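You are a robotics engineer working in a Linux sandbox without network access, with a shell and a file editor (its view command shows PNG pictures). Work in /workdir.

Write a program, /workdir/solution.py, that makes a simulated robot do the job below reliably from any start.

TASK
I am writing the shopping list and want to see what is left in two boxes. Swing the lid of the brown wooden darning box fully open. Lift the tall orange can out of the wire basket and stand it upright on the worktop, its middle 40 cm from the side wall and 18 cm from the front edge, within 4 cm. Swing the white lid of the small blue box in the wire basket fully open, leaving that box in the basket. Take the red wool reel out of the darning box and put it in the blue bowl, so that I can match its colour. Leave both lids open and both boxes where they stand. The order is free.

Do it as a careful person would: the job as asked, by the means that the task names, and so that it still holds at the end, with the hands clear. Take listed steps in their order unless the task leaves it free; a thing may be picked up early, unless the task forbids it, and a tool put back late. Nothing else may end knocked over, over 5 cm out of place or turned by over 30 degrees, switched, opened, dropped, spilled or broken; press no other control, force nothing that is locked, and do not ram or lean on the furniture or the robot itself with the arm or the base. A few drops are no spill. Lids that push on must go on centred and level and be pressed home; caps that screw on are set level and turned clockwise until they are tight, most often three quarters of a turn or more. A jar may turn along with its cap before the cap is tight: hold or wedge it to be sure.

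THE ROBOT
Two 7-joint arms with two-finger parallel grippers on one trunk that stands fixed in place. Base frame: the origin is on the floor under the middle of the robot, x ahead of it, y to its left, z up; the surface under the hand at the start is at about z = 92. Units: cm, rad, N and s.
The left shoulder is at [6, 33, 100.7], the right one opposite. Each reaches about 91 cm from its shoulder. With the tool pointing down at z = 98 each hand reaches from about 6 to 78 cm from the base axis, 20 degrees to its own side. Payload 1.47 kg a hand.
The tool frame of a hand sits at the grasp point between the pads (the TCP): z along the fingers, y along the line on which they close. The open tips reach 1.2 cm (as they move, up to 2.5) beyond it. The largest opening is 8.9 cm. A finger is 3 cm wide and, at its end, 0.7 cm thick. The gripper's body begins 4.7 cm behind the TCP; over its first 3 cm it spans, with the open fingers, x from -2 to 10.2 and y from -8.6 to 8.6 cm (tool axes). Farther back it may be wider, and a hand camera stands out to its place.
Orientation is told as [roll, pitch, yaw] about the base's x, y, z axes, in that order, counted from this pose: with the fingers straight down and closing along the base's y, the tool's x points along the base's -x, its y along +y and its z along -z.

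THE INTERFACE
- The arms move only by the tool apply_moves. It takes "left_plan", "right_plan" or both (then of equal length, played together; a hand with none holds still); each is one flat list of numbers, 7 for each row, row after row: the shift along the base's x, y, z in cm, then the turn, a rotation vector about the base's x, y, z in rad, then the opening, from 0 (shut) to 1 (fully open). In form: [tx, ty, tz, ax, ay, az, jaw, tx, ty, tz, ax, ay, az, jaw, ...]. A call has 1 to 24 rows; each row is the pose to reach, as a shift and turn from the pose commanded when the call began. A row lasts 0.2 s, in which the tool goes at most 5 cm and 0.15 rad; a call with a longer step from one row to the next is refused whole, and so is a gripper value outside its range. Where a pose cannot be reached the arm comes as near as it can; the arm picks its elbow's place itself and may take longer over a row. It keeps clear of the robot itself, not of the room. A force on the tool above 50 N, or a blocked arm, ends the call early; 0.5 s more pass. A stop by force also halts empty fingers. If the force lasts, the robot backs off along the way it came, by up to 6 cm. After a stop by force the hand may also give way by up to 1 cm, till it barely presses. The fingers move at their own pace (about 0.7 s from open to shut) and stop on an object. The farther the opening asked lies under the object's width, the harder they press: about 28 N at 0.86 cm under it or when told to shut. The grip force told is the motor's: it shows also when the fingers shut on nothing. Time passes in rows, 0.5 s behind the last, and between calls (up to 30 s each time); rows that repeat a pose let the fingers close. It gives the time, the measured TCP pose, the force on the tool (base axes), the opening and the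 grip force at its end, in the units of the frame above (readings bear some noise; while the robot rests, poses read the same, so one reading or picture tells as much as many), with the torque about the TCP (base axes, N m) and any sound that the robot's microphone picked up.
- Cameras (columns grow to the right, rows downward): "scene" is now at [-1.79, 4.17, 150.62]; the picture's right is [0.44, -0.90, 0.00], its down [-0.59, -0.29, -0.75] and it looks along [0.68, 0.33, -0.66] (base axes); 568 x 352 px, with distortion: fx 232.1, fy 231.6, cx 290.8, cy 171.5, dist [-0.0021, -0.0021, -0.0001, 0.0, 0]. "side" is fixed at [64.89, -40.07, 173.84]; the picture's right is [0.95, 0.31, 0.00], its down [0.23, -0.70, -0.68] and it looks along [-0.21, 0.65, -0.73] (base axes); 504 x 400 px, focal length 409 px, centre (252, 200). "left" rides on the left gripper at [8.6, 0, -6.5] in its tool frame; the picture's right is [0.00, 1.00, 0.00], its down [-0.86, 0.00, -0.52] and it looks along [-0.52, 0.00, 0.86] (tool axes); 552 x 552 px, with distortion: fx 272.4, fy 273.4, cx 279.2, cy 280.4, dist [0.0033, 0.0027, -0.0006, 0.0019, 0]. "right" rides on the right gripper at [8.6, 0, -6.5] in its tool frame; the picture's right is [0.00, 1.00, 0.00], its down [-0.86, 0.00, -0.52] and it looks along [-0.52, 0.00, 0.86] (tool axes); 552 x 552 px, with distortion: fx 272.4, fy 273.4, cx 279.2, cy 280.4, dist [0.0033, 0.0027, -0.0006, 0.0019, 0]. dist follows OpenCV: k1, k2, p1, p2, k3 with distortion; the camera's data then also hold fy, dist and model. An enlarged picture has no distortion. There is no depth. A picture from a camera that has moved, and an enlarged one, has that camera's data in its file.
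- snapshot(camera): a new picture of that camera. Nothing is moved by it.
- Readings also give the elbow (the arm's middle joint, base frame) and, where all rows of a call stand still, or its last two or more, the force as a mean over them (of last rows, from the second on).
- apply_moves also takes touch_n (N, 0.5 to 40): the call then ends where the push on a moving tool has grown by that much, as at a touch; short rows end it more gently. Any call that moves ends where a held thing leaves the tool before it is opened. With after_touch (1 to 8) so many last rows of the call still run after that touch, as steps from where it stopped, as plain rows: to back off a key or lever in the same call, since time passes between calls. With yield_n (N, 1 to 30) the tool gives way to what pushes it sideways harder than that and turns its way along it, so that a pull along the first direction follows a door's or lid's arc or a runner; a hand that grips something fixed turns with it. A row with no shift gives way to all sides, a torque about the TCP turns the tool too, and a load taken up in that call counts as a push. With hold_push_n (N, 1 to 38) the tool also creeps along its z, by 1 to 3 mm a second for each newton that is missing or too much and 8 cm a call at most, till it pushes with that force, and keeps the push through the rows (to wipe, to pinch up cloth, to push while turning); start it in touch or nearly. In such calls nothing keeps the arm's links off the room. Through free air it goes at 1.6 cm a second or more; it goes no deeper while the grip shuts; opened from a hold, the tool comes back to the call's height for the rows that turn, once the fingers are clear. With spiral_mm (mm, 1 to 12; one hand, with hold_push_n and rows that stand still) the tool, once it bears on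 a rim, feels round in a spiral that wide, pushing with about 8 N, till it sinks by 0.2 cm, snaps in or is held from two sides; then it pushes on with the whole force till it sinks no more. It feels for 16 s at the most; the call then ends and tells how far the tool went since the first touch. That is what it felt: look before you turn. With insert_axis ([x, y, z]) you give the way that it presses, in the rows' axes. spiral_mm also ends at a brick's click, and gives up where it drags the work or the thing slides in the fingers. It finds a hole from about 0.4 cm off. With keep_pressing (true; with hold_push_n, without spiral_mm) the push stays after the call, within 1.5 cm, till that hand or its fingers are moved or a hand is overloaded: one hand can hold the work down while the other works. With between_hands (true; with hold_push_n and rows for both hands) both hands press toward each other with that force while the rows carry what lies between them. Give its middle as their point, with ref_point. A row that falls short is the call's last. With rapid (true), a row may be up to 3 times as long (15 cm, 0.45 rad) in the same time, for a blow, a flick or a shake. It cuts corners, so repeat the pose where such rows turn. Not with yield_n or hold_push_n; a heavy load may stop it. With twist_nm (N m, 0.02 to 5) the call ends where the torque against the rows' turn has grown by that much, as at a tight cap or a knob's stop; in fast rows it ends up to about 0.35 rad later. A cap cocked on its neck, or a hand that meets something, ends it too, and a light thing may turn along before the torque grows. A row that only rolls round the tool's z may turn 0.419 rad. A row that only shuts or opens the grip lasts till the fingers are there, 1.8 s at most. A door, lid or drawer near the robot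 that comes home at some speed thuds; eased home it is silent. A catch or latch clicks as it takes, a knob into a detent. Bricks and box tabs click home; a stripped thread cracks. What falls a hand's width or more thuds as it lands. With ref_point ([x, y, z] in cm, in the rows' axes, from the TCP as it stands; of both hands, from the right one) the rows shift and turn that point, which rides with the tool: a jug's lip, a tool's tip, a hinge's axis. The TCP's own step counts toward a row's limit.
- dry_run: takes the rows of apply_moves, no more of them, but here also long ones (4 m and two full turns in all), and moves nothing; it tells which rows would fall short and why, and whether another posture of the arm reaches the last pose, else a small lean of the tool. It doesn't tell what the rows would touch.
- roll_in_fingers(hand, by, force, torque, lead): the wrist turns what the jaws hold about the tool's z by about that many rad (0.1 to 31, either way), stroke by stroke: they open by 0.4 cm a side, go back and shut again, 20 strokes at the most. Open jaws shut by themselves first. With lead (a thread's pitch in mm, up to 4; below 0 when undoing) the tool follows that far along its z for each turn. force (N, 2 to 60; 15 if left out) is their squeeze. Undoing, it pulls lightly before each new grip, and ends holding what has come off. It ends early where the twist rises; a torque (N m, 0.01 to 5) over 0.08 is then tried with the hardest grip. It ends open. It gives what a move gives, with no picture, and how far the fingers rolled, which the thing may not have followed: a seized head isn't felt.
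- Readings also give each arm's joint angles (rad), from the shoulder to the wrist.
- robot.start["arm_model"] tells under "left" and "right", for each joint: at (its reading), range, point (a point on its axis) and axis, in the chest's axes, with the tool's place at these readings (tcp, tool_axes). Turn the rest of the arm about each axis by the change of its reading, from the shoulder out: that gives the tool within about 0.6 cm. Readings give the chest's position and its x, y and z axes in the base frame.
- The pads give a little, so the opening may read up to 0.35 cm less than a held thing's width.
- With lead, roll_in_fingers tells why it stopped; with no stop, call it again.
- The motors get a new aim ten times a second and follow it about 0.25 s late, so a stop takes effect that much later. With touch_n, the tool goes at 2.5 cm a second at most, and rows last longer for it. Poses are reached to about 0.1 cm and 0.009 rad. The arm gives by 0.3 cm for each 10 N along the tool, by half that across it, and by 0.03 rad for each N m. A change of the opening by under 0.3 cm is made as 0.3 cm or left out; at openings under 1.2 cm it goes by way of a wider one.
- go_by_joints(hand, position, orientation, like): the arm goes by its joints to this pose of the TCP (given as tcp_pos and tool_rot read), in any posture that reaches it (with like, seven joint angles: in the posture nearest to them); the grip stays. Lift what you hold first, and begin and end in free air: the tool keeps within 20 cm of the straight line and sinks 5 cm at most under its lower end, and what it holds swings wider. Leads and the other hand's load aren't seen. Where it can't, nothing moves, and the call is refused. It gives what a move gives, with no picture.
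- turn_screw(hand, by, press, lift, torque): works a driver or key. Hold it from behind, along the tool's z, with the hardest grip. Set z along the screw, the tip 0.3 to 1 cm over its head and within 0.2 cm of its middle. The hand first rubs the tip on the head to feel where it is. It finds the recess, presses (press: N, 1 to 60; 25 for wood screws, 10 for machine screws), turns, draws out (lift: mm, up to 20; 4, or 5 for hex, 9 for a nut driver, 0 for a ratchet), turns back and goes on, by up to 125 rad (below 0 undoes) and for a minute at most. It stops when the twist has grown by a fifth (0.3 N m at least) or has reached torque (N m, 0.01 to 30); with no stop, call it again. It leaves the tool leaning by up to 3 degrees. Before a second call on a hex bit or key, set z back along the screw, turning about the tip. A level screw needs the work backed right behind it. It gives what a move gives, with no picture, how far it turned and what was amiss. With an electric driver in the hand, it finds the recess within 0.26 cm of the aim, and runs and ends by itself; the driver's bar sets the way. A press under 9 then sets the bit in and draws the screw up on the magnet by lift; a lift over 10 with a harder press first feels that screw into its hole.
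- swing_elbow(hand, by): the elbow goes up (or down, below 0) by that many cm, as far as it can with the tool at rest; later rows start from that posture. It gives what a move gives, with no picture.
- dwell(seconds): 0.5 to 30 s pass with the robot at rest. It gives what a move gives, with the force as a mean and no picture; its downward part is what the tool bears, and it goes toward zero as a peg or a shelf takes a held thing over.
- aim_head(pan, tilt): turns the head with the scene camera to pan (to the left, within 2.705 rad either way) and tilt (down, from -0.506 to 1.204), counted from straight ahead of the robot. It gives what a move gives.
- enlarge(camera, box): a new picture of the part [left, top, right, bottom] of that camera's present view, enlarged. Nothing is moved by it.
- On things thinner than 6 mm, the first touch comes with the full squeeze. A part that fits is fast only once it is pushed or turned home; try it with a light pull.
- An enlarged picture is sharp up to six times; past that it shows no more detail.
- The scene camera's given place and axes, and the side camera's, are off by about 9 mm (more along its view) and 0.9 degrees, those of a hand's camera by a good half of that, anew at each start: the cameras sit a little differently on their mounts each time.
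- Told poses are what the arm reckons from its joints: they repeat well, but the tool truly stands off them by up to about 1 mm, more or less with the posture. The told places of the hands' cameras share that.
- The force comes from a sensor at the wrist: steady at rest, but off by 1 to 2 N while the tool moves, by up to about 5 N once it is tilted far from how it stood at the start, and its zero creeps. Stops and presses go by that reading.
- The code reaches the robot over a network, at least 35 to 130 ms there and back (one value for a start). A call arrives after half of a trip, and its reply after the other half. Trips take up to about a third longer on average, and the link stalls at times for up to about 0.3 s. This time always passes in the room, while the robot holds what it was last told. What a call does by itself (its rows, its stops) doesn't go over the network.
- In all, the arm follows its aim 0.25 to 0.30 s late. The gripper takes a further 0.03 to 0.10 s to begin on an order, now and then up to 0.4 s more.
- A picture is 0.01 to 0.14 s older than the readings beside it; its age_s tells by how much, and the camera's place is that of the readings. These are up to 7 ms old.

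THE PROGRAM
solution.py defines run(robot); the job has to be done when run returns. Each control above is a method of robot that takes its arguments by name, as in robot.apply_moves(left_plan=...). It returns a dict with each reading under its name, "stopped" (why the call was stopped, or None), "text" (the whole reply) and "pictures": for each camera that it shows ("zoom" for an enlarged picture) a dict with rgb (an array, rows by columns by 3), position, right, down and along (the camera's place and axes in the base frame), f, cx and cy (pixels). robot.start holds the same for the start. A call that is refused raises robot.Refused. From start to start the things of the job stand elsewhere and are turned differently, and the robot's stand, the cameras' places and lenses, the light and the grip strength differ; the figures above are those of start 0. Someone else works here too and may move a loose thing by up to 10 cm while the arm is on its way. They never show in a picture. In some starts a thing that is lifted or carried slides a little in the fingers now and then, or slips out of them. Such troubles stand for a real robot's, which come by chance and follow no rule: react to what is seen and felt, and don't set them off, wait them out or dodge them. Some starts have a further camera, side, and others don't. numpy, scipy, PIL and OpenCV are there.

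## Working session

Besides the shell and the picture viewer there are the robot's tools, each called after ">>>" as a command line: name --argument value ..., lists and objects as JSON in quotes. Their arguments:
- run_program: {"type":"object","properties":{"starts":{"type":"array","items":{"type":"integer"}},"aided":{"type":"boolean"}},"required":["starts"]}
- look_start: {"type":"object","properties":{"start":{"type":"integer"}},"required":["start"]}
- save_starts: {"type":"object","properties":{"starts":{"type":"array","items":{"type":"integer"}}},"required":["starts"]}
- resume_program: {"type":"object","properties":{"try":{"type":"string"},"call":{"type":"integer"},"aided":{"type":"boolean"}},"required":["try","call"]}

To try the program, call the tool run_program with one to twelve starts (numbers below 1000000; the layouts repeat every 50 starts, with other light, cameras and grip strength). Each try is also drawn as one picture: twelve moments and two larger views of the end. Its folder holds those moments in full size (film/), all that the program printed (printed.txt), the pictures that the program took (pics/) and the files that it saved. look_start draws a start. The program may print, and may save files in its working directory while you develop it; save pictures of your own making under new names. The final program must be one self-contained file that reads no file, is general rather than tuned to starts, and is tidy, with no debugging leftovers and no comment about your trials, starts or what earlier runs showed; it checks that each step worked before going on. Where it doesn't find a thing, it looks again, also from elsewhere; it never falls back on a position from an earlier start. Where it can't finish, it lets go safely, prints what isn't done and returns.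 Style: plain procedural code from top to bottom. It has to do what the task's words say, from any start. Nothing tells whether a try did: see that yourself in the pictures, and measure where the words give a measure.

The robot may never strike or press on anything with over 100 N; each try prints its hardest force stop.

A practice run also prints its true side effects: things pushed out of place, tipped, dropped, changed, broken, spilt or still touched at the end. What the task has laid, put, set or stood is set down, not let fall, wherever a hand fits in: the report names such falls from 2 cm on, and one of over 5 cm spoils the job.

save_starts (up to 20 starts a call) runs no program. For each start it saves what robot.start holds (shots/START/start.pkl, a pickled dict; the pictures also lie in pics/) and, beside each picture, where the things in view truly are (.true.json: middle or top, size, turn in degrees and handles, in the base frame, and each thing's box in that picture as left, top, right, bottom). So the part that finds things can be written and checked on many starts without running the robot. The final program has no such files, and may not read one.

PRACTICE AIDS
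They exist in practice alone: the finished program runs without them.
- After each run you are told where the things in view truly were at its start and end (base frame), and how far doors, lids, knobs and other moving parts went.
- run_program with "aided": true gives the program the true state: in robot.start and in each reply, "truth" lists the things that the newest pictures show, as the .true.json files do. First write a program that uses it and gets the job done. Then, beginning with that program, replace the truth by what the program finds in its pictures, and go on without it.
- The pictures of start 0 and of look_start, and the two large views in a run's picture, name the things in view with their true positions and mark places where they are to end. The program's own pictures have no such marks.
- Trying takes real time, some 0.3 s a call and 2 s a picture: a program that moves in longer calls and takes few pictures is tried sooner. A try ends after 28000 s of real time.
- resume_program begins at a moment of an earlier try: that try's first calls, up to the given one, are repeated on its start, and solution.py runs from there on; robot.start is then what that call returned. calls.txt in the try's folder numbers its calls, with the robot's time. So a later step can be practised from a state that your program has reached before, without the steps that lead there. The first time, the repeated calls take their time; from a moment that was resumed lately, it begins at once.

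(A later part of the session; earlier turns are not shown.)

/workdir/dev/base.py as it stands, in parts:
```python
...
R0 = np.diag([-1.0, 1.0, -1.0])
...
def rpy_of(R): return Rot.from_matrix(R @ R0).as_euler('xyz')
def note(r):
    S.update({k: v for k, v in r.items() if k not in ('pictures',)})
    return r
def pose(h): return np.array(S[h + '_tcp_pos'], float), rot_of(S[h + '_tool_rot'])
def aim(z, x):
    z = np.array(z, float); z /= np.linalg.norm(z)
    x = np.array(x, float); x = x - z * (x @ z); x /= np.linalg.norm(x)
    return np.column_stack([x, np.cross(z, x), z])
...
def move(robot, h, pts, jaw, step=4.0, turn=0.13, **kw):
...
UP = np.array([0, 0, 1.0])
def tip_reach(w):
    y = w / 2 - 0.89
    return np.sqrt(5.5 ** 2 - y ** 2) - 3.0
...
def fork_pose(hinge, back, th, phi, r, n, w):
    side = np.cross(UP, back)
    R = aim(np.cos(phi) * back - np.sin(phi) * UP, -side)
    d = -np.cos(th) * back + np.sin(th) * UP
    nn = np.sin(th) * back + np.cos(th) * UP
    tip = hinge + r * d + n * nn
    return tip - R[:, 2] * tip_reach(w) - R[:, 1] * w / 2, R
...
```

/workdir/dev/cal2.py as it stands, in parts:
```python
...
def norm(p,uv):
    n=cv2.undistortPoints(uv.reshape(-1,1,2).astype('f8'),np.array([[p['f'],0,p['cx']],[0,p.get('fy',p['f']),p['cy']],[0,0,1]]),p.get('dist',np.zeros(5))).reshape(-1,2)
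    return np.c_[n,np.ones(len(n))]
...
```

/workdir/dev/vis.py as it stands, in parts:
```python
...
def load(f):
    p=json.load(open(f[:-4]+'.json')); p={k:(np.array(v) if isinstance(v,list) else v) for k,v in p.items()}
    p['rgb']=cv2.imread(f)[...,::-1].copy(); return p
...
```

```bash
cd /workdir; cat > dev/aided1.py <<'E'
rad = np.radians
X = np.array([1.0, 0, 0])
def hd(a): return np.array([np.cos(a), np.sin(a), 0])
def pitched(yaw, p): return aim(hd(yaw) * np.cos(p) - UP * np.sin(p), UP * np.cos(p) + hd(yaw) * np.sin(p))
def az(p): return np.arctan2(p[1] - 33, p[0] - 6)
LOG = []; TR = {}
def look(robot, tag, zoom=None):
    r = robot.snapshot(camera='left'); pic = r['pictures']['left']
    LOG.append((tag, pic, r['truth'], dict(S, truth=None, text=None)))
    if zoom is not None:
        c, size = zoom
        d = np.array([pic['right'], pic['down'], pic['along']]) @ (c - pic['position']); u, v = pic['cx'] + pic['f'] * d[0] / d[2], pic['cy'] + pic['f'] * d[1] / d[2]
        h = min(270, pic['f'] * size / d[2]); u, v = np.clip([u, v], h, 551 - h)
        z = robot.enlarge(camera='left', box=[int(u - h), int(v - h), int(u + h), int(v + h)])
        LOG.append((tag + '_z', z['pictures']['zoom'], z['truth'], dict(S, truth=None, text=None)))
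    for t in r['truth']:
        if 'top' not in t or 'work' in t['name']: TR[t['name']] = t
    TR['reels'] = [t for t in r['truth'] if 'reel' in t['name']]
    pickle.dump(LOG, open('log.pkl', 'wb'))
def at(n, k='centre'): return np.array(TR[n][k]) * [1, 1, 0]
def go(robot, tag, pts, jaw, **kw):
    r = move(robot, 'left', pts, jaw, **kw)
    err = np.linalg.norm(pose('left')[0] - pts[-1][0])
    if VERB or r['stopped'] or err > 0.5: print(tag, r['time_s'], 'err %.2f' % err, 'F', r['left_ft_force'], 'w', r['left_opening'], r['left_grasp_force'], r.get('sound', ''))
    return r
VERB = True
def run(robot):
    note(robot.start)
    move(robot, 'right', [((32, -25, 128), R0)], 1.0)
    DOWN = pitched(0, rad(59))
    p = np.array([44, 30, 130.])
    try: note(robot.go_by_joints(hand='left', position=list(p), orientation=list(rpy_of(DOWN)), like=[0.08, -0.3, 0, 1.9, 0, 1.0, 0]))
    except robot.Refused as e: print('REFUSED', e); return
    look(robot, 'survey')
    B = at('darning box')
    go(robot, 'lidview', [(B + [-5, 0, 116], DOWN)], 1.0); look(robot, 'lid')
    H = np.array(TR['darning box lid']['pivot']) + [0, 3, 0]; w = 3.6; jaw = w / 8.9
    p, R = fork_pose(H, X, 0, rad(50), 15.15, -1.8, w)
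    go(robot, 'pre', [(p + [-2, 0, 10], R), (p + [-2, 0, 0], R)], jaw)
    go(robot, 'in', [(p, R)], jaw, step=1.0)
    pts = []
    for t in [3, 6, 10, 14, 20, 30, 40, 50, 60, 70, 80, 90, 100, 107]:
        th = rad(t); ph = rad(50 + 8 * t / 105); r_ = np.interp(t, [0, 10, 25, 105], [15.15, 15.15, 14.2, 12.8])
        pts.append(fork_pose(H, X, th, ph, r_, -0.2 - max(0, np.tan(ph - th)) * (15.8 - r_), w))
    go(robot, 'open', pts, jaw, step=1.5)
    p, R = pose('left')
    go(robot, 'out', [(p + [-1, 0, 5], R), (p + [-10, 0, 5], R)], 0.7, step=3.0)
    go(robot, 'top', [(B + [-6, 0, 113], DOWN)], 1.0); look(robot, 'top', (B + 94 * UP, 13))
    B = at('darning box')
    red = min((np.array(t['centre']) for t in TR['reels']), key=lambda c: c[0] + c[1]) * [1, 1, 0]
    go(robot, 'obl', [(B + [-4, 2, 108], pitched(rad(-55), rad(35)))], 1.0); look(robot, 'obl', (B + [0, -5, 93.3], 9))
    RR = aim((-0.08, -0.067, -1), (0.64, -0.77, 0)); RV = aim((0, 0, -1), (0.64, -0.77, 0))
    go(robot, 'over', [(red + [0.5, 5, 104], RV)], 1.0); look(robot, 'over', (red + 94 * UP, 9))
    tgt = B + [-1.8, -7.4, 0]; s = red + [0.4, 0.3, 0]
    zt = 94.1 + tip_reach(0)
    go(robot, 'shut', [(s + [0, 0, 103], RV)] * 3, 0.0)
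    go(robot, 'down', [(s + [0, 0, zt + 0.3], RV)], 0.0, step=2)
    d = tgt - red; plan = []
    for f in [0] * 4 + list(np.linspace(0, 1, 9)[1:]) + [1]: plan += [d[0] * f, d[1] * f, 0, 0, 0, 0, 0]
    r = note(robot.apply_moves(left_plan=plan, hold_push_n=3)); print('drag', r['time_s'], r['left_tcp_pos'], zt, r['left_ft_force'], r['stopped'])
    p, R = pose('left')
    go(robot, 'up', [(p + [0, 0, 7], RV)], 0.0)
    go(robot, 'over2', [(tgt + [-1, 4, 104], RV)] * 3, 1.0); look(robot, 'over2', (tgt + 94 * UP, 9))
    B = at('darning box')
    print('reels', [np.round(np.array(t['centre']) - B, 1)[:2].tolist() + [t['yaw']] for t in TR['reels']])
    red = min((np.array(t['centre']) for t in TR['reels']), key=lambda c: np.linalg.norm(c[:2] - tgt[:2])) * [1, 1, 0]
    w = 5.5; g = red + [0, 0, 94.1 - 1.1] - 0.4 * RR[:, 0] - RR[:, 2] * tip_reach(w)
    go(robot, 'above', [(g - RR[:, 2] * 7, RR)] * 3, w / 8.9)
    go(robot, 'down', [(g - RR[:, 2] * 2, RR)], w / 8.9, step=2)
    go(robot, 'down', [(g, RR)], w / 8.9, step=0.4, touch_n=4)
    go(robot, 'grip', [(g, RR)] * 3, 4.0 / 8.9)
    go(robot, 'lift', [(g - RR[:, 2] * 3, RR), (g - RR[:, 2] * 3 + [0, 0, 5], RR)], 4.0 / 8.9, step=1.5); look(robot, 'lifted')
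    bowl = at('wool bowl'); RB = aim((0, 0, -1), (1, 0, 0))
    go(robot, 'carry', [(B + [-1.5, 8, 102.8], RR), (B + [-1, 19, 102.8], RR), (bowl + [-6, 0, 101], RB)], 4.0 / 8.9, step=3); look(robot, 'bowl')
    bowl = at('wool bowl'); RB = aim(RB @ RV.T @ RR[:, 2], (1, 0, 0))
    go(robot, 'bowl', [(bowl + [0, 0, 100], RB), (bowl + [0, 0, g[2] + 1], RB)], 4.0 / 8.9, step=2)
    go(robot, 'set', [(bowl + [0, 0, g[2] - 0.4], RB)], 4.0 / 8.9, step=0.25, touch_n=2.5)
    p, R = pose('left'); print('set at', p[2] - g[2])
    go(robot, 'rel', [(p, R)] * 2, 5.8 / 8.9)
    go(robot, 'up', [(p + [0, 0, 6], R)], 5.8 / 8.9, step=2)
    go(robot, 'chk', [(bowl + [-4, 0, 108], pitched(0, rad(65)))], 1.0); look(robot, 'placed', (bowl + 94 * UP, 7))
    yaw = rad(45); RC = pitched(yaw, rad(20)); can = at('deodorant can'); p = can + [0, 0, 106.7] - 0.5 * hd(yaw)
    go(robot, 'canview', [(p - hd(yaw) * 16 + [0, 0, 7], pitched(yaw, rad(25)))], 1.0); look(robot, 'can')
    can = at('deodorant can'); p = can + [0, 0, 106.7] - 0.5 * hd(yaw)
    go(robot, 'canpre', [(p - hd(yaw) * 7, RC)], 1.0); look(robot, 'can2')
    can = at('deodorant can'); p = can + [0, 0, 106.7] - 0.5 * hd(yaw)
    go(robot, 'canin', [(p, RC)], 0.85, step=1.5)
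    go(robot, 'cangrip', [(p, RC)] * 3, 0.0)
    go(robot, 'canlift', [(p + [0, 0, 5.5], RC)], 0.0, step=1.5); look(robot, 'canheld')
    G = at('corner worktop', 'top') + [-5, 10, 0]; RG = pitched(rad(58), rad(20)); q = G + [0, 0, 106.3] - 0.5 * hd(rad(58))
    go(robot, 'cancarry', [(p + [0, -10, 5.5], RC), (p + [-2, -11, 1.2], RC), (B + [G[0] - B[0] + 2, 33, 107.8], RG), (q + [0, 0, 1.2], RG)], 0.0, step=2.5); look(robot, 'canover')
    go(robot, 'canset', [(q - [0, 0, 1], RG)], 0.0, step=0.25, touch_n=3)
    p, R = pose('left'); print('can set at', p[2] - q[2])
    go(robot, 'rel', [(p, R)] * 3, 0.85)
    go(robot, 'back', [(p - R[:, 2] * 8, R)], 0.85, step=2)
    go(robot, 'chk', [(p - R[:, 2] * 14 + [0, 0, 4], R)], 1.0); look(robot, 'canplaced')
    C = np.array(TR['cotton bud box lid']['pivot'])
    go(robot, 'cview', [(G + [0, 0, 124] - hd(rad(58)) * 10, pitched(rad(50), rad(45))), (C + [-12, -4, 25], DOWN), (C + [-10, -2, 15], DOWN)], 1.0); look(robot, 'cotton')
    C = np.array(TR['cotton bud box lid']['pivot']); t0 = TR['cotton bud box lid']['now']; w = 3.6; jaw = w / 8.9
    p, R = fork_pose(C, X, rad(t0), rad(45), 8.6, -1.6, w)
    go(robot, 'cpre', [(p + [-3, 0, 8], R), (p + [-3, 0, 0], R)], jaw)
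    go(robot, 'cin', [(p, R)], jaw, step=1); look(robot, 'cin'); print(TR['cotton bud box lid']['now'])
    pts = [fork_pose(C, X, rad(t), rad(45 + 12 * (t - 24) / 86), np.interp(t, [30, 60], [8.6, 7.4]), -0.2, w) for t in (30, 36, 45, 55, 65, 75, 85, 95, 105, 110)]
    go(robot, 'copen', pts, jaw, step=1.0); look(robot, 'copen'); print(TR['cotton bud box lid']['now'])
    p, R = pose('left')
    go(robot, 'cout', [(p + [-0.5, 0, 5], R), (C + [-8, -2, 18], R), (C + [-10, -2, 18], DOWN)], 0.7, step=3); look(robot, 'cend')
E
cat dev/base.py dev/aided1.py > solution.py
```

```text
(no output)
```

>>> run_program --starts '[0]' --aided true

```text
start 0: the program ran to its end; ended at 96 s after 64 calls; force stops 0; side effects: none; picture: runs/012_start0/film.png
truly, at the start (base frame, cm): darning box lid middle [51.6, 4.0, 99.4], turned to -0.0 degrees (shut 0.0, open 105.0); deodorant can middle [79.6, 48.1, 102.5], turned -40.0 degrees; corner worktop top [50.0, 20.0, 92.0], turned -90.0 degrees; cotton bud box lid middle [72.1, 54.9, 99.9], turned to 24.3 degrees (shut 0.0, open 110.0); wool bowl top [66.0, 24.0, 92.5], turned -90.0 degrees; darning box middle [52.0, 4.0, 95.5], turned -90.0 degrees
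truly, at the end (base frame, cm): darning box lid middle [60.5, 3.6, 107.1], turned to 92.1 degrees (shut 0.0, open 105.0); deodorant can middle [45.0, 30.0, 102.1], turned -27.0 degrees; corner worktop top [50.0, 20.0, 92.0], turned -90.0 degrees; cotton bud box lid middle [74.5, 55.1, 100.1], turned to 26.3 degrees (shut 0.0, open 110.0); darning wool reel middle [66.5, 23.8, 93.3], turned -164.0 degrees; wool bowl top [66.0, 24.0, 92.5], turned -90.0 degrees; air freshener can button middle [84.5, 47.9, 103.4], slid to -0.0 (shut 0.0, open 0.3); cotton bud box middle [73.7, 55.1, 94.8], turned -90.0 degrees; wire basket middle [76.5, 53.8, 94.3], turned -90.0 degrees; air freshener can middle [84.5, 47.9, 97.5], turned -40.0 degrees; deodorant can button middle [45.0, 30.0, 113.0], slid to -0.0 (shut 0.0, open 0.3); wool bowl middle [66.0, 24.0, 94.0], turned -90.0 degrees
truly, parts that move: darning box lid turns from 0 (shut) to 105 (open) degrees: -0 at the start, -0 to 104.9 on the way, 92.1 at the end; cotton bud box lid turns from 0 (shut) to 110 (open) degrees: 24.3 at the start, 24.3 to 26.3 on the way, 26.3 at the end; deodorant can button slides from 0 (shut) to 3 (open) mm: -0 at the start, -0 to -0 on the way, -0 at the end; hand soap bottle pump slides from 0 (shut) to 13 (open) mm: -0 at the start, -0 to -0 on the way, -0 at the end; tap lever turns from 0 (shut) to 28 (open) degrees: -0 at the start, -0 to -0 on the way, -0 at the end; air freshener can button slides from 0 (shut) to 3 (open) mm: -0 at the start, -0 to -0 on the way, -0 at the end
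0.0] w 8.88 0.1 
over 27.9 err 0.18 F [-0.1, 0.1, 0.1] w 8.88 0.1 
shut 29.4 err 0.15 F [0.1, 0.1, -0.3] w 0.0 22.4 
down 30.8 err 0.04 F [0.0, -0.3, 0.4] w 0.0 22.7 
drag 34.0 [50.83, -3.18, 96.54] 96.52751324272911 [-2.2, -1.1, 3.2] None
up 35.0 err 0.27 F [-0.1, 0.0, -0.4] w 0.0 23.0 
over2 36.1 err 0.04 F [-0.1, -0.2, 0.2] w 8.88 0.1 
reels [[-2.2, -7.7, 146.0], [-3.2, -2.8, -19.0], [-3.1, 2.6, 58.0], [3.2, -2.6, -14.0], [3.1, -8.5, -140.0], [3.2, 2.5, -122.0], [-3.2, 8.4, -123.0], [3.3, 8.3, -41.0]]
above 37.5 err 0.05 F [-0.2, -0.1, 0.2] w 5.48 0.0 
down 38.6 err 0.12 F [-0.4, 0.1, 0.3] w 5.48 0.1 
down 40.4 err 0.15 F [0.1, -0.1, -0.3] w 5.48 0.0 
grip 41.6 err 0.06 F [0.0, 0.2, 0.1] w 4.88 24.6 
lift 43.4 err 0.05 F [-0.2, 0.1, -0.3] w 4.88 25.4 
carry 47.5 err 0.05 F [-0.6, 0.3, 0.1] w 4.84 24.0 
bowl 49.3 err 0.09 F [0.4, -0.3, 0.0] w 4.84 23.6 
STOP stopped in row 6 (left hand): the force on the tool changed by as much as was asked; the commanded pose now lies on the row's line, as far along as the tool got
set 51.0 err 0.58 F [-0.1, -0.2, 0.3] w 4.84 23.8 
set at 0.17596081660867924
rel 52.2 err 0.02 F [-0.2, 0.1, 0.2] w 5.8 0.0 
up 53.6 err 0.04 F [0.0, 0.2, -0.4] w 5.8 0.0 
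chk 55.0 err 0.08 F [-0.3, -0.2, 0.4] w 8.88 0.0 
canview 57.3 err 0.07 F [-0.6, -0.2, -0.6] w 8.88 0.1 
canpre 58.5 err 0.16 F [-0.3, -0.3, 0.3] w 8.88 0.0 
canin 60.2 err 0.22 F [-1.0, -0.4, -0.2] w 7.6 0.0 
cangrip 61.9 err 0.09 F [-0.6, 0.3, -0.5] w 4.44 27.8 
canlift 63.3 err 0.11 F [-0.1, -0.3, -2.5] w 4.44 27.6 
cancarry 69.0 err 0.13 F [-0.5, 0.0, -1.9] w 4.44 28.0 
STOP stopped in row 8 (left hand): the force on the tool changed by as much as was asked; the commanded pose now lies on the row's line, as far along as the tool got
canset 71.1 err 1.00 F [-0.2, 0.3, -0.5] w 4.44 26.9 
can set at 0.0
rel 72.5 err 0.01 F [0.1, 0.5, -0.2] w 7.56 0.1 
back 73.9 err 0.10 F [-0.3, 0.3, -0.7] w 7.56 0.0 
chk 75.1 err 0.07 F [-0.1, 0.4, -0.1] w 8.84 0.1 
cview 79.2 err 0.09 F [-0.3, -0.1, -0.4] w 8.84 0.0 
STOP stopped in row 14 (left hand): the arm was blocked (forearm on something outside); the commanded pose is now the measured one
cpre 83.7 err 8.66 F [-0.2, -0.1, -0.7] w 3.64 0.0 
STOP stopped in row 9 (left hand): the arm was blocked (forearm on something outside); the commanded pose is now the measured one
cin 87.0 err 3.31 F [-0.2, 0.5, -0.4] w 3.64 0.1 
24.3
copen 91.5 err 0.06 F [-0.4, -0.1, -0.3] w 3.64 0.0 
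26.3
cout 95.9 err 0.09 F [-0.1, -0.2, -0.3] w 6.24 0.0
```

View /workdir/runs/012_start0/film.png

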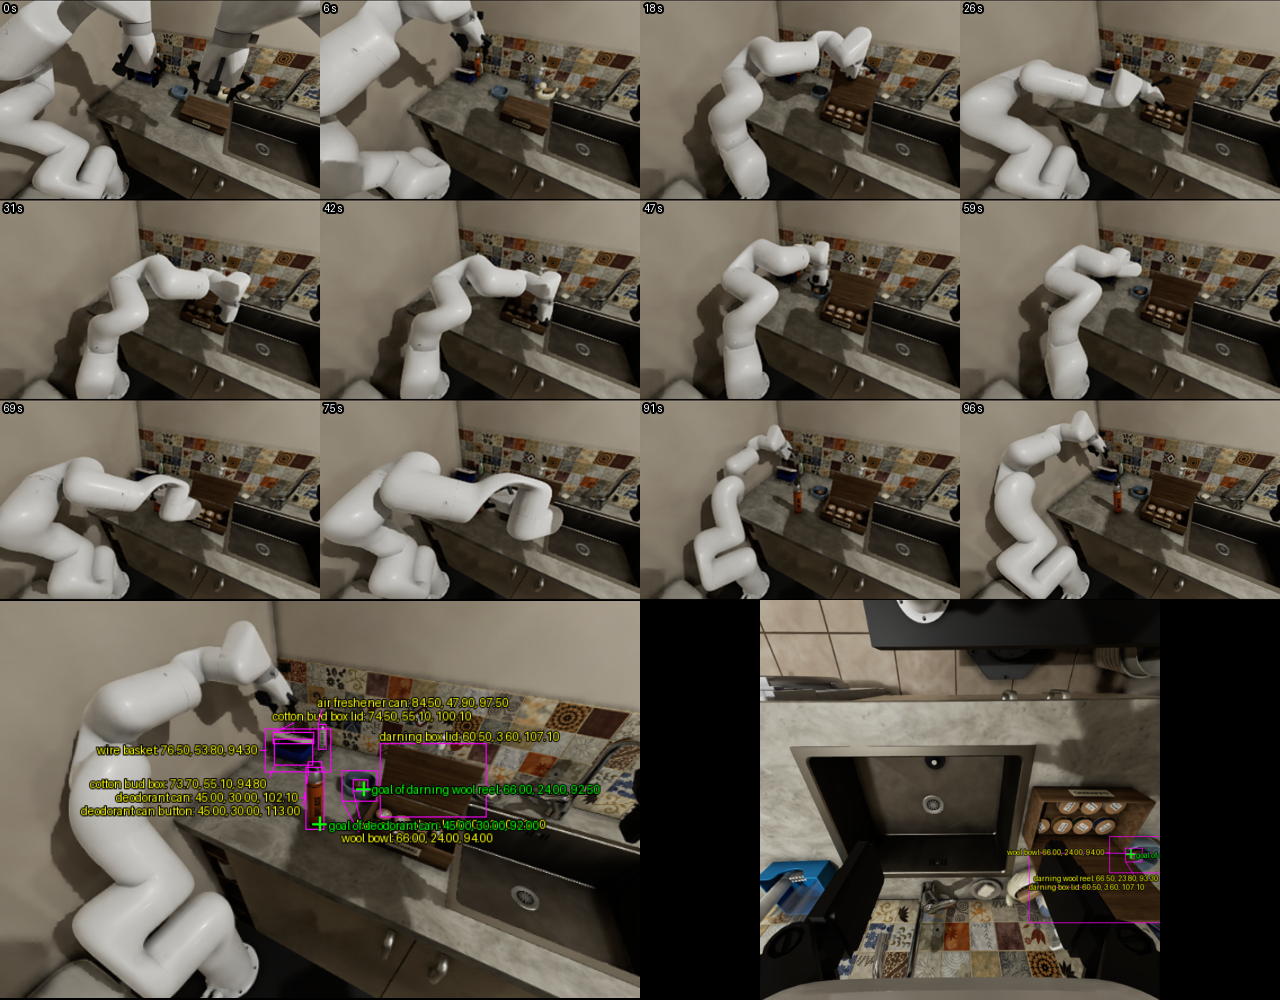

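```bash
cd /workdir; head -12 runs/012_start0/printed.txt; cat runs/012_start0/calls.txt | tr '\n' ';'; ls runs/012_start0/film
```

```text
lidview 8.0 err 0.09 F [-0.1, 0.0, -0.2] w 8.88 0.1 
pre 11.8 err 0.05 F [-3.6, 0.8, 2.7] w 3.56 0.1 
in 13.0 err 0.07 F [-0.5, 0.2, -0.1] w 3.6 0.4 
open 18.4 err 0.10 F [-0.9, 0.1, -0.5] w 3.56 0.1 
out 20.0 err 0.18 F [-0.1, -0.1, -0.9] w 6.16 0.0 
top 23.2 err 0.19 F [0.0, 0.1, -0.3] w 8.88 0.1 
obl 25.6 err 0.04 F [-0.4, -0.3, 0.0] w 8.88 0.1 
over 27.9 err 0.18 F [-0.1, 0.1, 0.1] w 8.88 0.1 
shut 29.4 err 0.15 F [0.1, 0.1, -0.3] w 0.0 22.4 
down 30.8 err 0.04 F [0.0, -0.3, 0.4] w 0.0 22.7 
drag 34.0 [50.83, -3.18, 96.54] 96.52751324272911 [-2.2, -1.1, 3.2] None
up 35.0 err 0.27 F [-0.1, 0.0, -0.4] w 0.0 23.0 
1 2.2 s apply_moves;2 5.8 s go_by_joints;3 5.8 s snapshot;4 8.0 s apply_moves;5 8.1 s snapshot;6 11.8 s apply_moves;7 13.0 s apply_moves;8 18.4 s apply_moves;9 20.0 s apply_moves;10 23.2 s apply_moves;11 23.3 s snapshot;12 23.4 s enlarge;13 25.6 s apply_moves;14 25.6 s snapshot;15 25.7 s enlarge;16 27.9 s apply_moves;17 27.9 s snapshot;18 28.0 s enlarge;19 29.4 s apply_moves;20 30.8 s apply_moves;21 34.0 s apply_moves;22 35.0 s apply_moves;23 36.1 s apply_moves;24 36.2 s snapshot;25 36.2 s enlarge;26 37.5 s apply_moves;27 38.6 s apply_moves;28 40.4 s apply_moves;29 41.6 s apply_moves;30 43.4 s apply_moves;31 43.5 s snapshot;32 47.5 s apply_moves;33 47.5 s snapshot;34 49.3 s apply_moves;35 51.0 s apply_moves;36 52.2 s apply_moves;37 53.6 s apply_moves;38 55.0 s apply_moves;39 55.0 s snapshot;40 55.1 s enlarge;41 57.3 s apply_moves;42 57.3 s snapshot;43 58.5 s apply_moves;44 58.6 s snapshot;45 60.2 s apply_moves;46 61.9 s apply_moves;47 63.3 s apply_moves;48 63.4 s snapshot;49 69.0 s apply_moves;50 69.0 s snapshot;51 71.1 s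 apply_moves;52 72.5 s apply_moves;53 73.9 s apply_moves;54 75.1 s apply_moves;55 75.2 s snapshot;56 79.2 s apply_moves;57 79.2 s snapshot;58 83.7 s apply_moves;59 87.0 s apply_moves;60 87.0 s snapshot;61 91.5 s apply_moves;62 91.5 s snapshot;63 95.9 s apply_moves;64 96.0 s snapshot;00_0s.png
01_6s.png
02_18s.png
03_26s.png
04_31s.png
05_42s.png
06_47s.png
07_59s.png
08_69s.png
09_75s.png
10_91s.png
11_96s.png
```

```bash
cd /workdir; grep -h "^pre" runs/010_start*/printed.txt | cut -c1-90; cat > dev/showlog.py <<'E'
import pickle,sys,numpy as np,cv2
np.set_printoptions(precision=1,suppress=True,linewidth=170)
L=pickle.load(open(sys.argv[1]+'/log.pkl','rb'))
ims=[]
for tag,pic,T,S in L:
    t={x['name']:x for x in T}
    if not tag.endswith('_z'): print(tag,np.array(S['left_joint angles']),np.array(S['left_elbow']),t.get('darning box lid',{}).get('now'),t.get('darning box',{}).get('centre'),t.get('wool bowl',{}).get('centre'))
    im=(255*(pic['rgb'][...,::-1]/255.)**0.7).astype('u1'); im=cv2.resize(im,(370,370),interpolation=cv2.INTER_AREA); cv2.putText(im,tag,(3,14),0,0.5,(0,255,255)); ims.append(im)
while len(ims)%5: ims.append(ims[0]*0)
cv2.imwrite('/workdir/dev/m.png',np.vstack([np.hstack(ims[i:i+5]) for i in range(0,len(ims),5)]))
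E
python3 dev/showlog.py runs/012_start0
```

```text
pre 6.5 None [33.23, 16.03, 100.42] F [-0.3, -0.2, 0.4] q [0.899, -0.974, -0.059, 2.873, -
pre 7.2 None [26.39, 5.97, 100.43] F [-1.7, -1.8, -2.2] q [0.747, -0.791, 0.478, 2.719, -0
pre 6.7 None [28.27, 11.05, 100.45] F [-0.4, 0.1, 0.4] q [0.965, -0.901, 0.169, 2.819, -0.
pre 6.3 None [47.12, 1.37, 100.45] F [-0.3, 0.2, -1.0] q [0.597, -0.143, 0.178, 2.286, -0.
pre 6.3 None [47.08, 10.77, 100.4] F [-0.1, -0.1, -0.1] q [0.67, -0.353, -0.082, 2.505, -0
pre 7.8 None [42.02, 16.03, 100.41] F [-0.2, 0.0, -0.7] q [0.597, -0.642, -0.051, 2.73, -0
survey [ 0.1 -0.5  0.   1.8 -0.   1.4  0.1] [ -4.7  33.7 128.5] -0.0 [52.0, 4.0, 95.5] [66.0, 24.0, 94.0]
lid [ 0.1 -0.3  0.6  1.9 -0.2  1.   0.7] [  1.9  30.4 130.1] -0.0 [52.0, 4.0, 95.5] [66.0, 24.0, 94.0]
top [ 0.2 -0.3  0.5  2.  -0.3  1.   0.8] [  1.5  31.6 130.1] 104.8 [52.3, 4.0, 95.5] [66.0, 24.0, 94.0]
obl [ 1.2 -0.5 -0.6  2.5  0.5  0.2 -0.9] [  5.4  44.1 128.3] 104.8 [52.3, 4.0, 95.5] [66.0, 24.0, 94.0]
over [ 0.9  0.2 -0.3  1.6  0.1  1.4 -0.3] [ 14.3  24.8 128.1] 104.8 [52.3, 4.0, 95.5] None
over2 [ 0.9  0.2 -0.3  1.6  0.1  1.4 -0.3] [ 14.5  24.9 128. ] 104.9 [52.3, 4.0, 95.5] None
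lifted [ 0.8  0.4 -0.2  1.4  0.2  1.4 -0.3] [ 17.1  22.8 126.4] 104.9 [52.3, 4.0, 95.5] None
bowl [ 0.6  0.3 -0.6  1.6  0.1  1.3  0.1] [ 17.5  27.8 127.7] 104.9 [52.3, 4.0, 95.5] [66.0, 24.0, 94.0]
placed [ 0.7 -0.  -0.5  1.9 -0.1  0.8  0.3] [ 10.5  32.6 130.1] 92.1 [52.5, 3.8, 95.5] [66.0, 24.0, 94.0]
can [ 0.6  0.1 -0.5  1.9 -1.3  0.9  1.7] [ 12.7  31.2 129.6] 92.1 [52.5, 3.8, 95.5] [66.0, 24.0, 94.0]
can2 [ 0.5  0.3 -0.6  1.8 -1.4  0.6  1.9] [ 19.7  28.7 126.8] 92.1 None [66.0, 24.0, 94.0]
canheld [ 0.3  0.5 -0.5  1.5 -1.2  0.5  1.6] [ 23.3  30.2 124.8] 92.1 None [66.0, 24.0, 94.0]
canover [ 0.9 -0.4 -0.1  2.4 -1.2  1.6  2.1] [  3.1  37.5 130. ] 92.1 [52.5, 3.8, 95.5] [66.0, 24.0, 94.0]
canplaced [ 1.  -0.2  0.1  2.1 -1.   1.9  2.1] [  4.4  34.3 130.4] 92.1 [52.5, 3.8, 95.5] [66.0, 24.0, 94.0]
cotton [ 1.6 -0.7 -1.5  1.6 -0.8  1.1  0.1] [ 12.6  51.8 122.8] 92.1 None [66.0, 24.0, 94.0]
cin [ 1.4 -0.8 -1.5  1.9 -1.1  0.6 -1.2] [  8.5  55.4 120.1] 92.1 None [66.0, 24.0, 94.0]
copen [ 2.2 -1.  -1.8  1.  -1.   1.1 -1.5] [ 25.1  50.3 115.6] 92.1 None [66.0, 24.0, 94.0]
cend [ 1.7 -0.5 -1.7  1.5 -0.5  1.  -0. ] [ 12.9  47.7 125.7] 92.1 None [66.0, 24.0, 94.0]
```

View /workdir/dev/m.png

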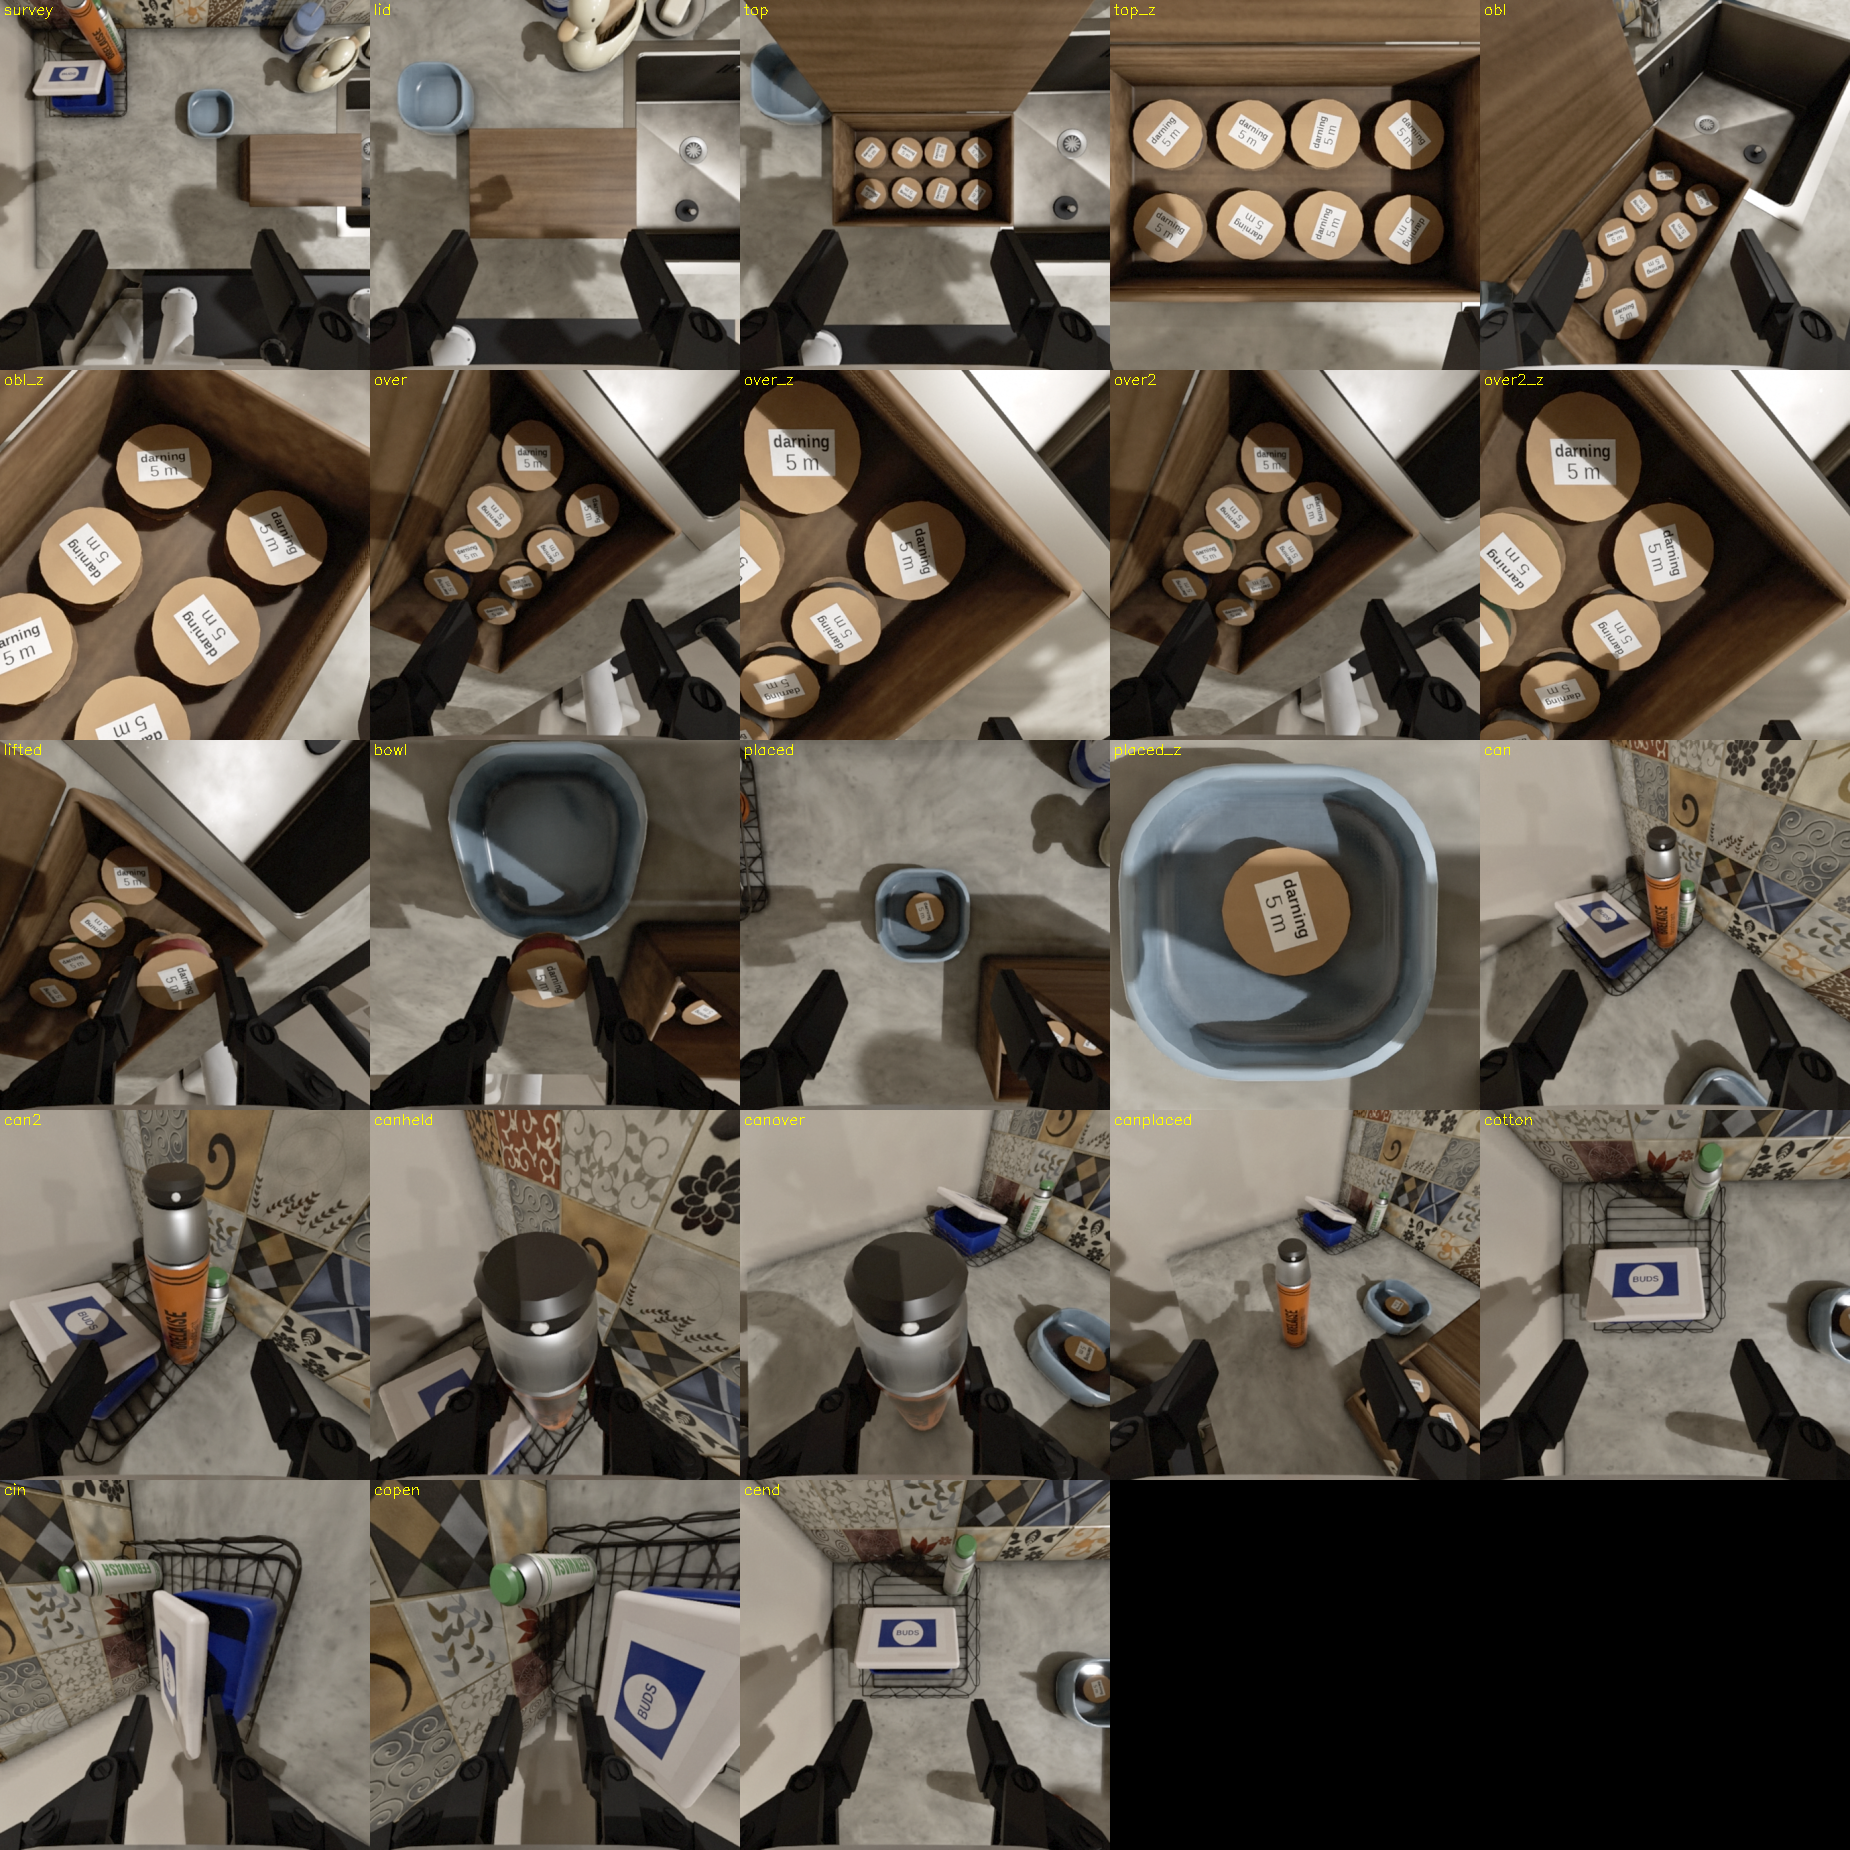

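```bash
cd /workdir; python3 - <<'E'
s=open('dev/aided1.py').read()
s=s.replace("VERB = True\n",'''VERB = False
def chain(model, q):
    R, t, P, A = np.eye(3), np.array(S['chest position'], float), [], []
    for p, a, q0, qi in zip(np.array(model['point']), np.array(model['axis']), model['at'], q):
        P.append(R @ p + t); A.append(R @ a)
        Q = Rot.from_rotvec(a * (qi - q0)).as_matrix(); t = t + R @ (p - Q @ p); R = R @ Q
    return R @ model['tcp'] + t, R @ np.array(model['tool_axes']).T, np.array(P), np.array(A)
def posture(model, p, R):
    q = np.array([-az(p - 25 * R[:, 2]), -0.2, 0, 1.9, 0, 1.0, 0]); lim = np.array(model['range'])
    for i in range(80):
        t, Q, P, A = chain(model, q)
        e = np.r_[(p - t) / 30, Rot.from_matrix(R @ Q.T).as_rotvec()]
        if np.linalg.norm(e) < 2e-3: return q
        J = np.vstack([np.cross(A, t - P).T / 30, A.T]); J[:, 2] = 0
        d = J.T @ np.linalg.solve(J @ J.T + 2e-3 * np.eye(6), e)
        q = np.clip(q + d * min(1, 0.3 / np.abs(d).max()), lim[:, 0] + 0.03, lim[:, 1] - 0.03)
    print('no posture', p); return q
def travel(robot, tag, p, R):
    m = S['arm_model']['left']; q = posture(m, p, R); q0 = np.array(S['left_joint angles']); p0 = pose('left')[0]
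    path = np.array([chain(m, q0 + (q - q0) * f)[0] - (p0 + (p - p0) * f) for f in np.linspace(0, 1, 9)])
    try:
        r = note(robot.go_by_joints(hand='left', position=list(p), orientation=list(rpy_of(R)), like=list(q)))
        if VERB or r['stopped']: print('travel', tag, r['time_s'], r['stopped'], q, np.array(r['left_joint angles']) - q, 'dev', path.min(0), path.max(0))
    except robot.Refused as e:
        print('REFUSED', tag, e, q0, q, path.min(0), path.max(0)); go(robot, tag, [(p, R)], S['left_opening'] / 8.9)
''')
s=s.replace('''    try: note(robot.go_by_joints(hand='left', position=list(p), orientation=list(rpy_of(DOWN)), like=[0.08, -0.3, 0, 1.9, 0, 1.0, 0]))
    except robot.Refused as e: print('REFUSED', e); return
''',"    travel(robot, 'survey', p, DOWN)\n")
s=s.replace("go(robot, 'lidview', [(B + [-5, 0, 116], DOWN)], 1.0)","travel(robot, 'lidview', B + [-5, 0, 116], DOWN)")
s=s.replace("+ [0, 3, 0]; w = 3.6;","+ [0, 3, 0]; w = 4.2;").replace("15.15, -1.8, w)","15.15, -1.5, w)")
s=s.replace("go(robot, 'pre', [(p + [-2, 0, 10], R), (p + [-2, 0, 0], R)], jaw)","travel(robot, 'pre', p + [-2, 0, 9], R); go(robot, 'pre', [(p + [-2, 0, 8], R)] * 2 + [(p + [-2, 0, 0], R)], jaw, step=2.5)")
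s=s.replace("go(robot, 'top', [(B + [-6, 0, 113], DOWN)], 1.0)","travel(robot, 'top', B + [-6, 0, 113], DOWN); go(robot, 'top', [(B + [-6, 0, 113], DOWN)], 1.0)")
s=s.replace("go(robot, 'obl', [(B + [-4, 2, 108], pitched(rad(-55), rad(35)))], 1.0)","travel(robot, 'obl', B + [-3, 3, 107], aim((0.1, -0.15, -1), (0.3, 1, 0)))")
s=s.replace("go(robot, 'over', [(red + [0.5, 5, 104], RV)], 1.0)","travel(robot, 'over', red + [0.5, 5, 105], RV)")
s=s.replace("d = tgt - red; plan","d = (tgt - red) * 1.2; plan").replace("[0] * 4 +","[0] * 5 +")
s=s.replace("RB = aim((0, 0, -1), (1, 0, 0))","RB = Rot.from_euler('z', 110, degrees=True).as_matrix() @ RR")
s=s.replace("(B + [-1, 19, 102.8], RR), (bowl + [-6, 0, 101], RB)]","(B + [-2, 21, 102.8], RR), (bowl + [-9, 1, 101], RB), (bowl + [-2, 0.5, 101], RB)]")
s=s.replace("; RB = aim(RB @ RV.T @ RR[:, 2], (1, 0, 0))"," + [0, 0.5, 0]")
s=s.replace("go(robot, 'chk', [(bowl + [-4, 0, 108], pitched(0, rad(65)))], 1.0)","go(robot, 'chk', [(bowl + [-2, 3, 106], RB)], 5.8 / 8.9)")
s=s.replace("go(robot, 'canview', [(p - hd(yaw) * 16 + [0, 0, 7], pitched(yaw, rad(25)))], 1.0)","go(robot, 'u', [(bowl + [-4, 8, 112], RB)], 1.0); travel(robot, 'canview', p - hd(yaw) * 14 + [0, 0, 8], pitched(yaw, rad(30)))")
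s=s.replace("go(robot, 'cview', [(G + [0, 0, 124] - hd(rad(58)) * 10, pitched(rad(50), rad(45))), (C + [-12, -4, 25], DOWN), (C + [-10, -2, 15], DOWN)], 1.0)","go(robot, 'u', [(G + [0, 0, 123] - hd(rad(58)) * 10, pitched(rad(58), rad(45)))], 1.0); travel(robot, 'cview', C + [-12, -4, 25], DOWN); travel(robot, 'cview2', C + [-10, -2, 15], DOWN)")
s=s.replace("go(robot, 'cpre', [(p + [-3, 0, 8], R), (p + [-3, 0, 0], R)], jaw)","travel(robot, 'cpre', p + [-3, 0, 8], R); go(robot, 'cpre', [(p + [-3, 0, 7], R)] * 2 + [(p + [-3, 0, 0], R)], jaw, step=2.5)")
s=s.replace("t0 = TR['cotton bud box lid']['now']; w = 3.6","t0 = TR['cotton bud box lid']['now']; w = 4.2").replace("rad(45), 8.6, -1.6, w)","rad(45), 8.0, -1.6, w)").replace("[8.6, 7.4]","[8.0, 7.4]")
s=s.replace("(C + [-8, -2, 18], R), (C + [-10, -2, 18], DOWN)], 0.7, step=3); look","(C + [-8, -2, 18], R)], 0.7, step=3); travel(robot, 'cend', C + [-10, -2, 18], DOWN); look")
s=s.replace("VERB = False","VERB = False")
open('dev/aided1.py','w').write(s)
E
python3 -c "
import pickle; d=pickle.load(open('shots/0/start.pkl','rb')); print(d.keys())"; cat dev/base.py dev/aided1.py | sed 's/VERB = False/VERB = True/' > solution.py
```

```text
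dict_keys(['stopped', 'text', 'time_s', 'left_tcp_pos', 'left_tool_rot', 'left_ft_force', 'left_ft_torque', 'left_opening', 'left_grasp_force', 'left_joint angles', 'left_elbow', 'right_tcp_pos', 'right_tool_rot', 'right_ft_force', 'right_ft_torque', 'right_opening', 'right_grasp_force', 'right_joint angles', 'right_elbow', 'chest position', 'chest axes', 'head pan, tilt', 'pictures', 'arm_model'])
```

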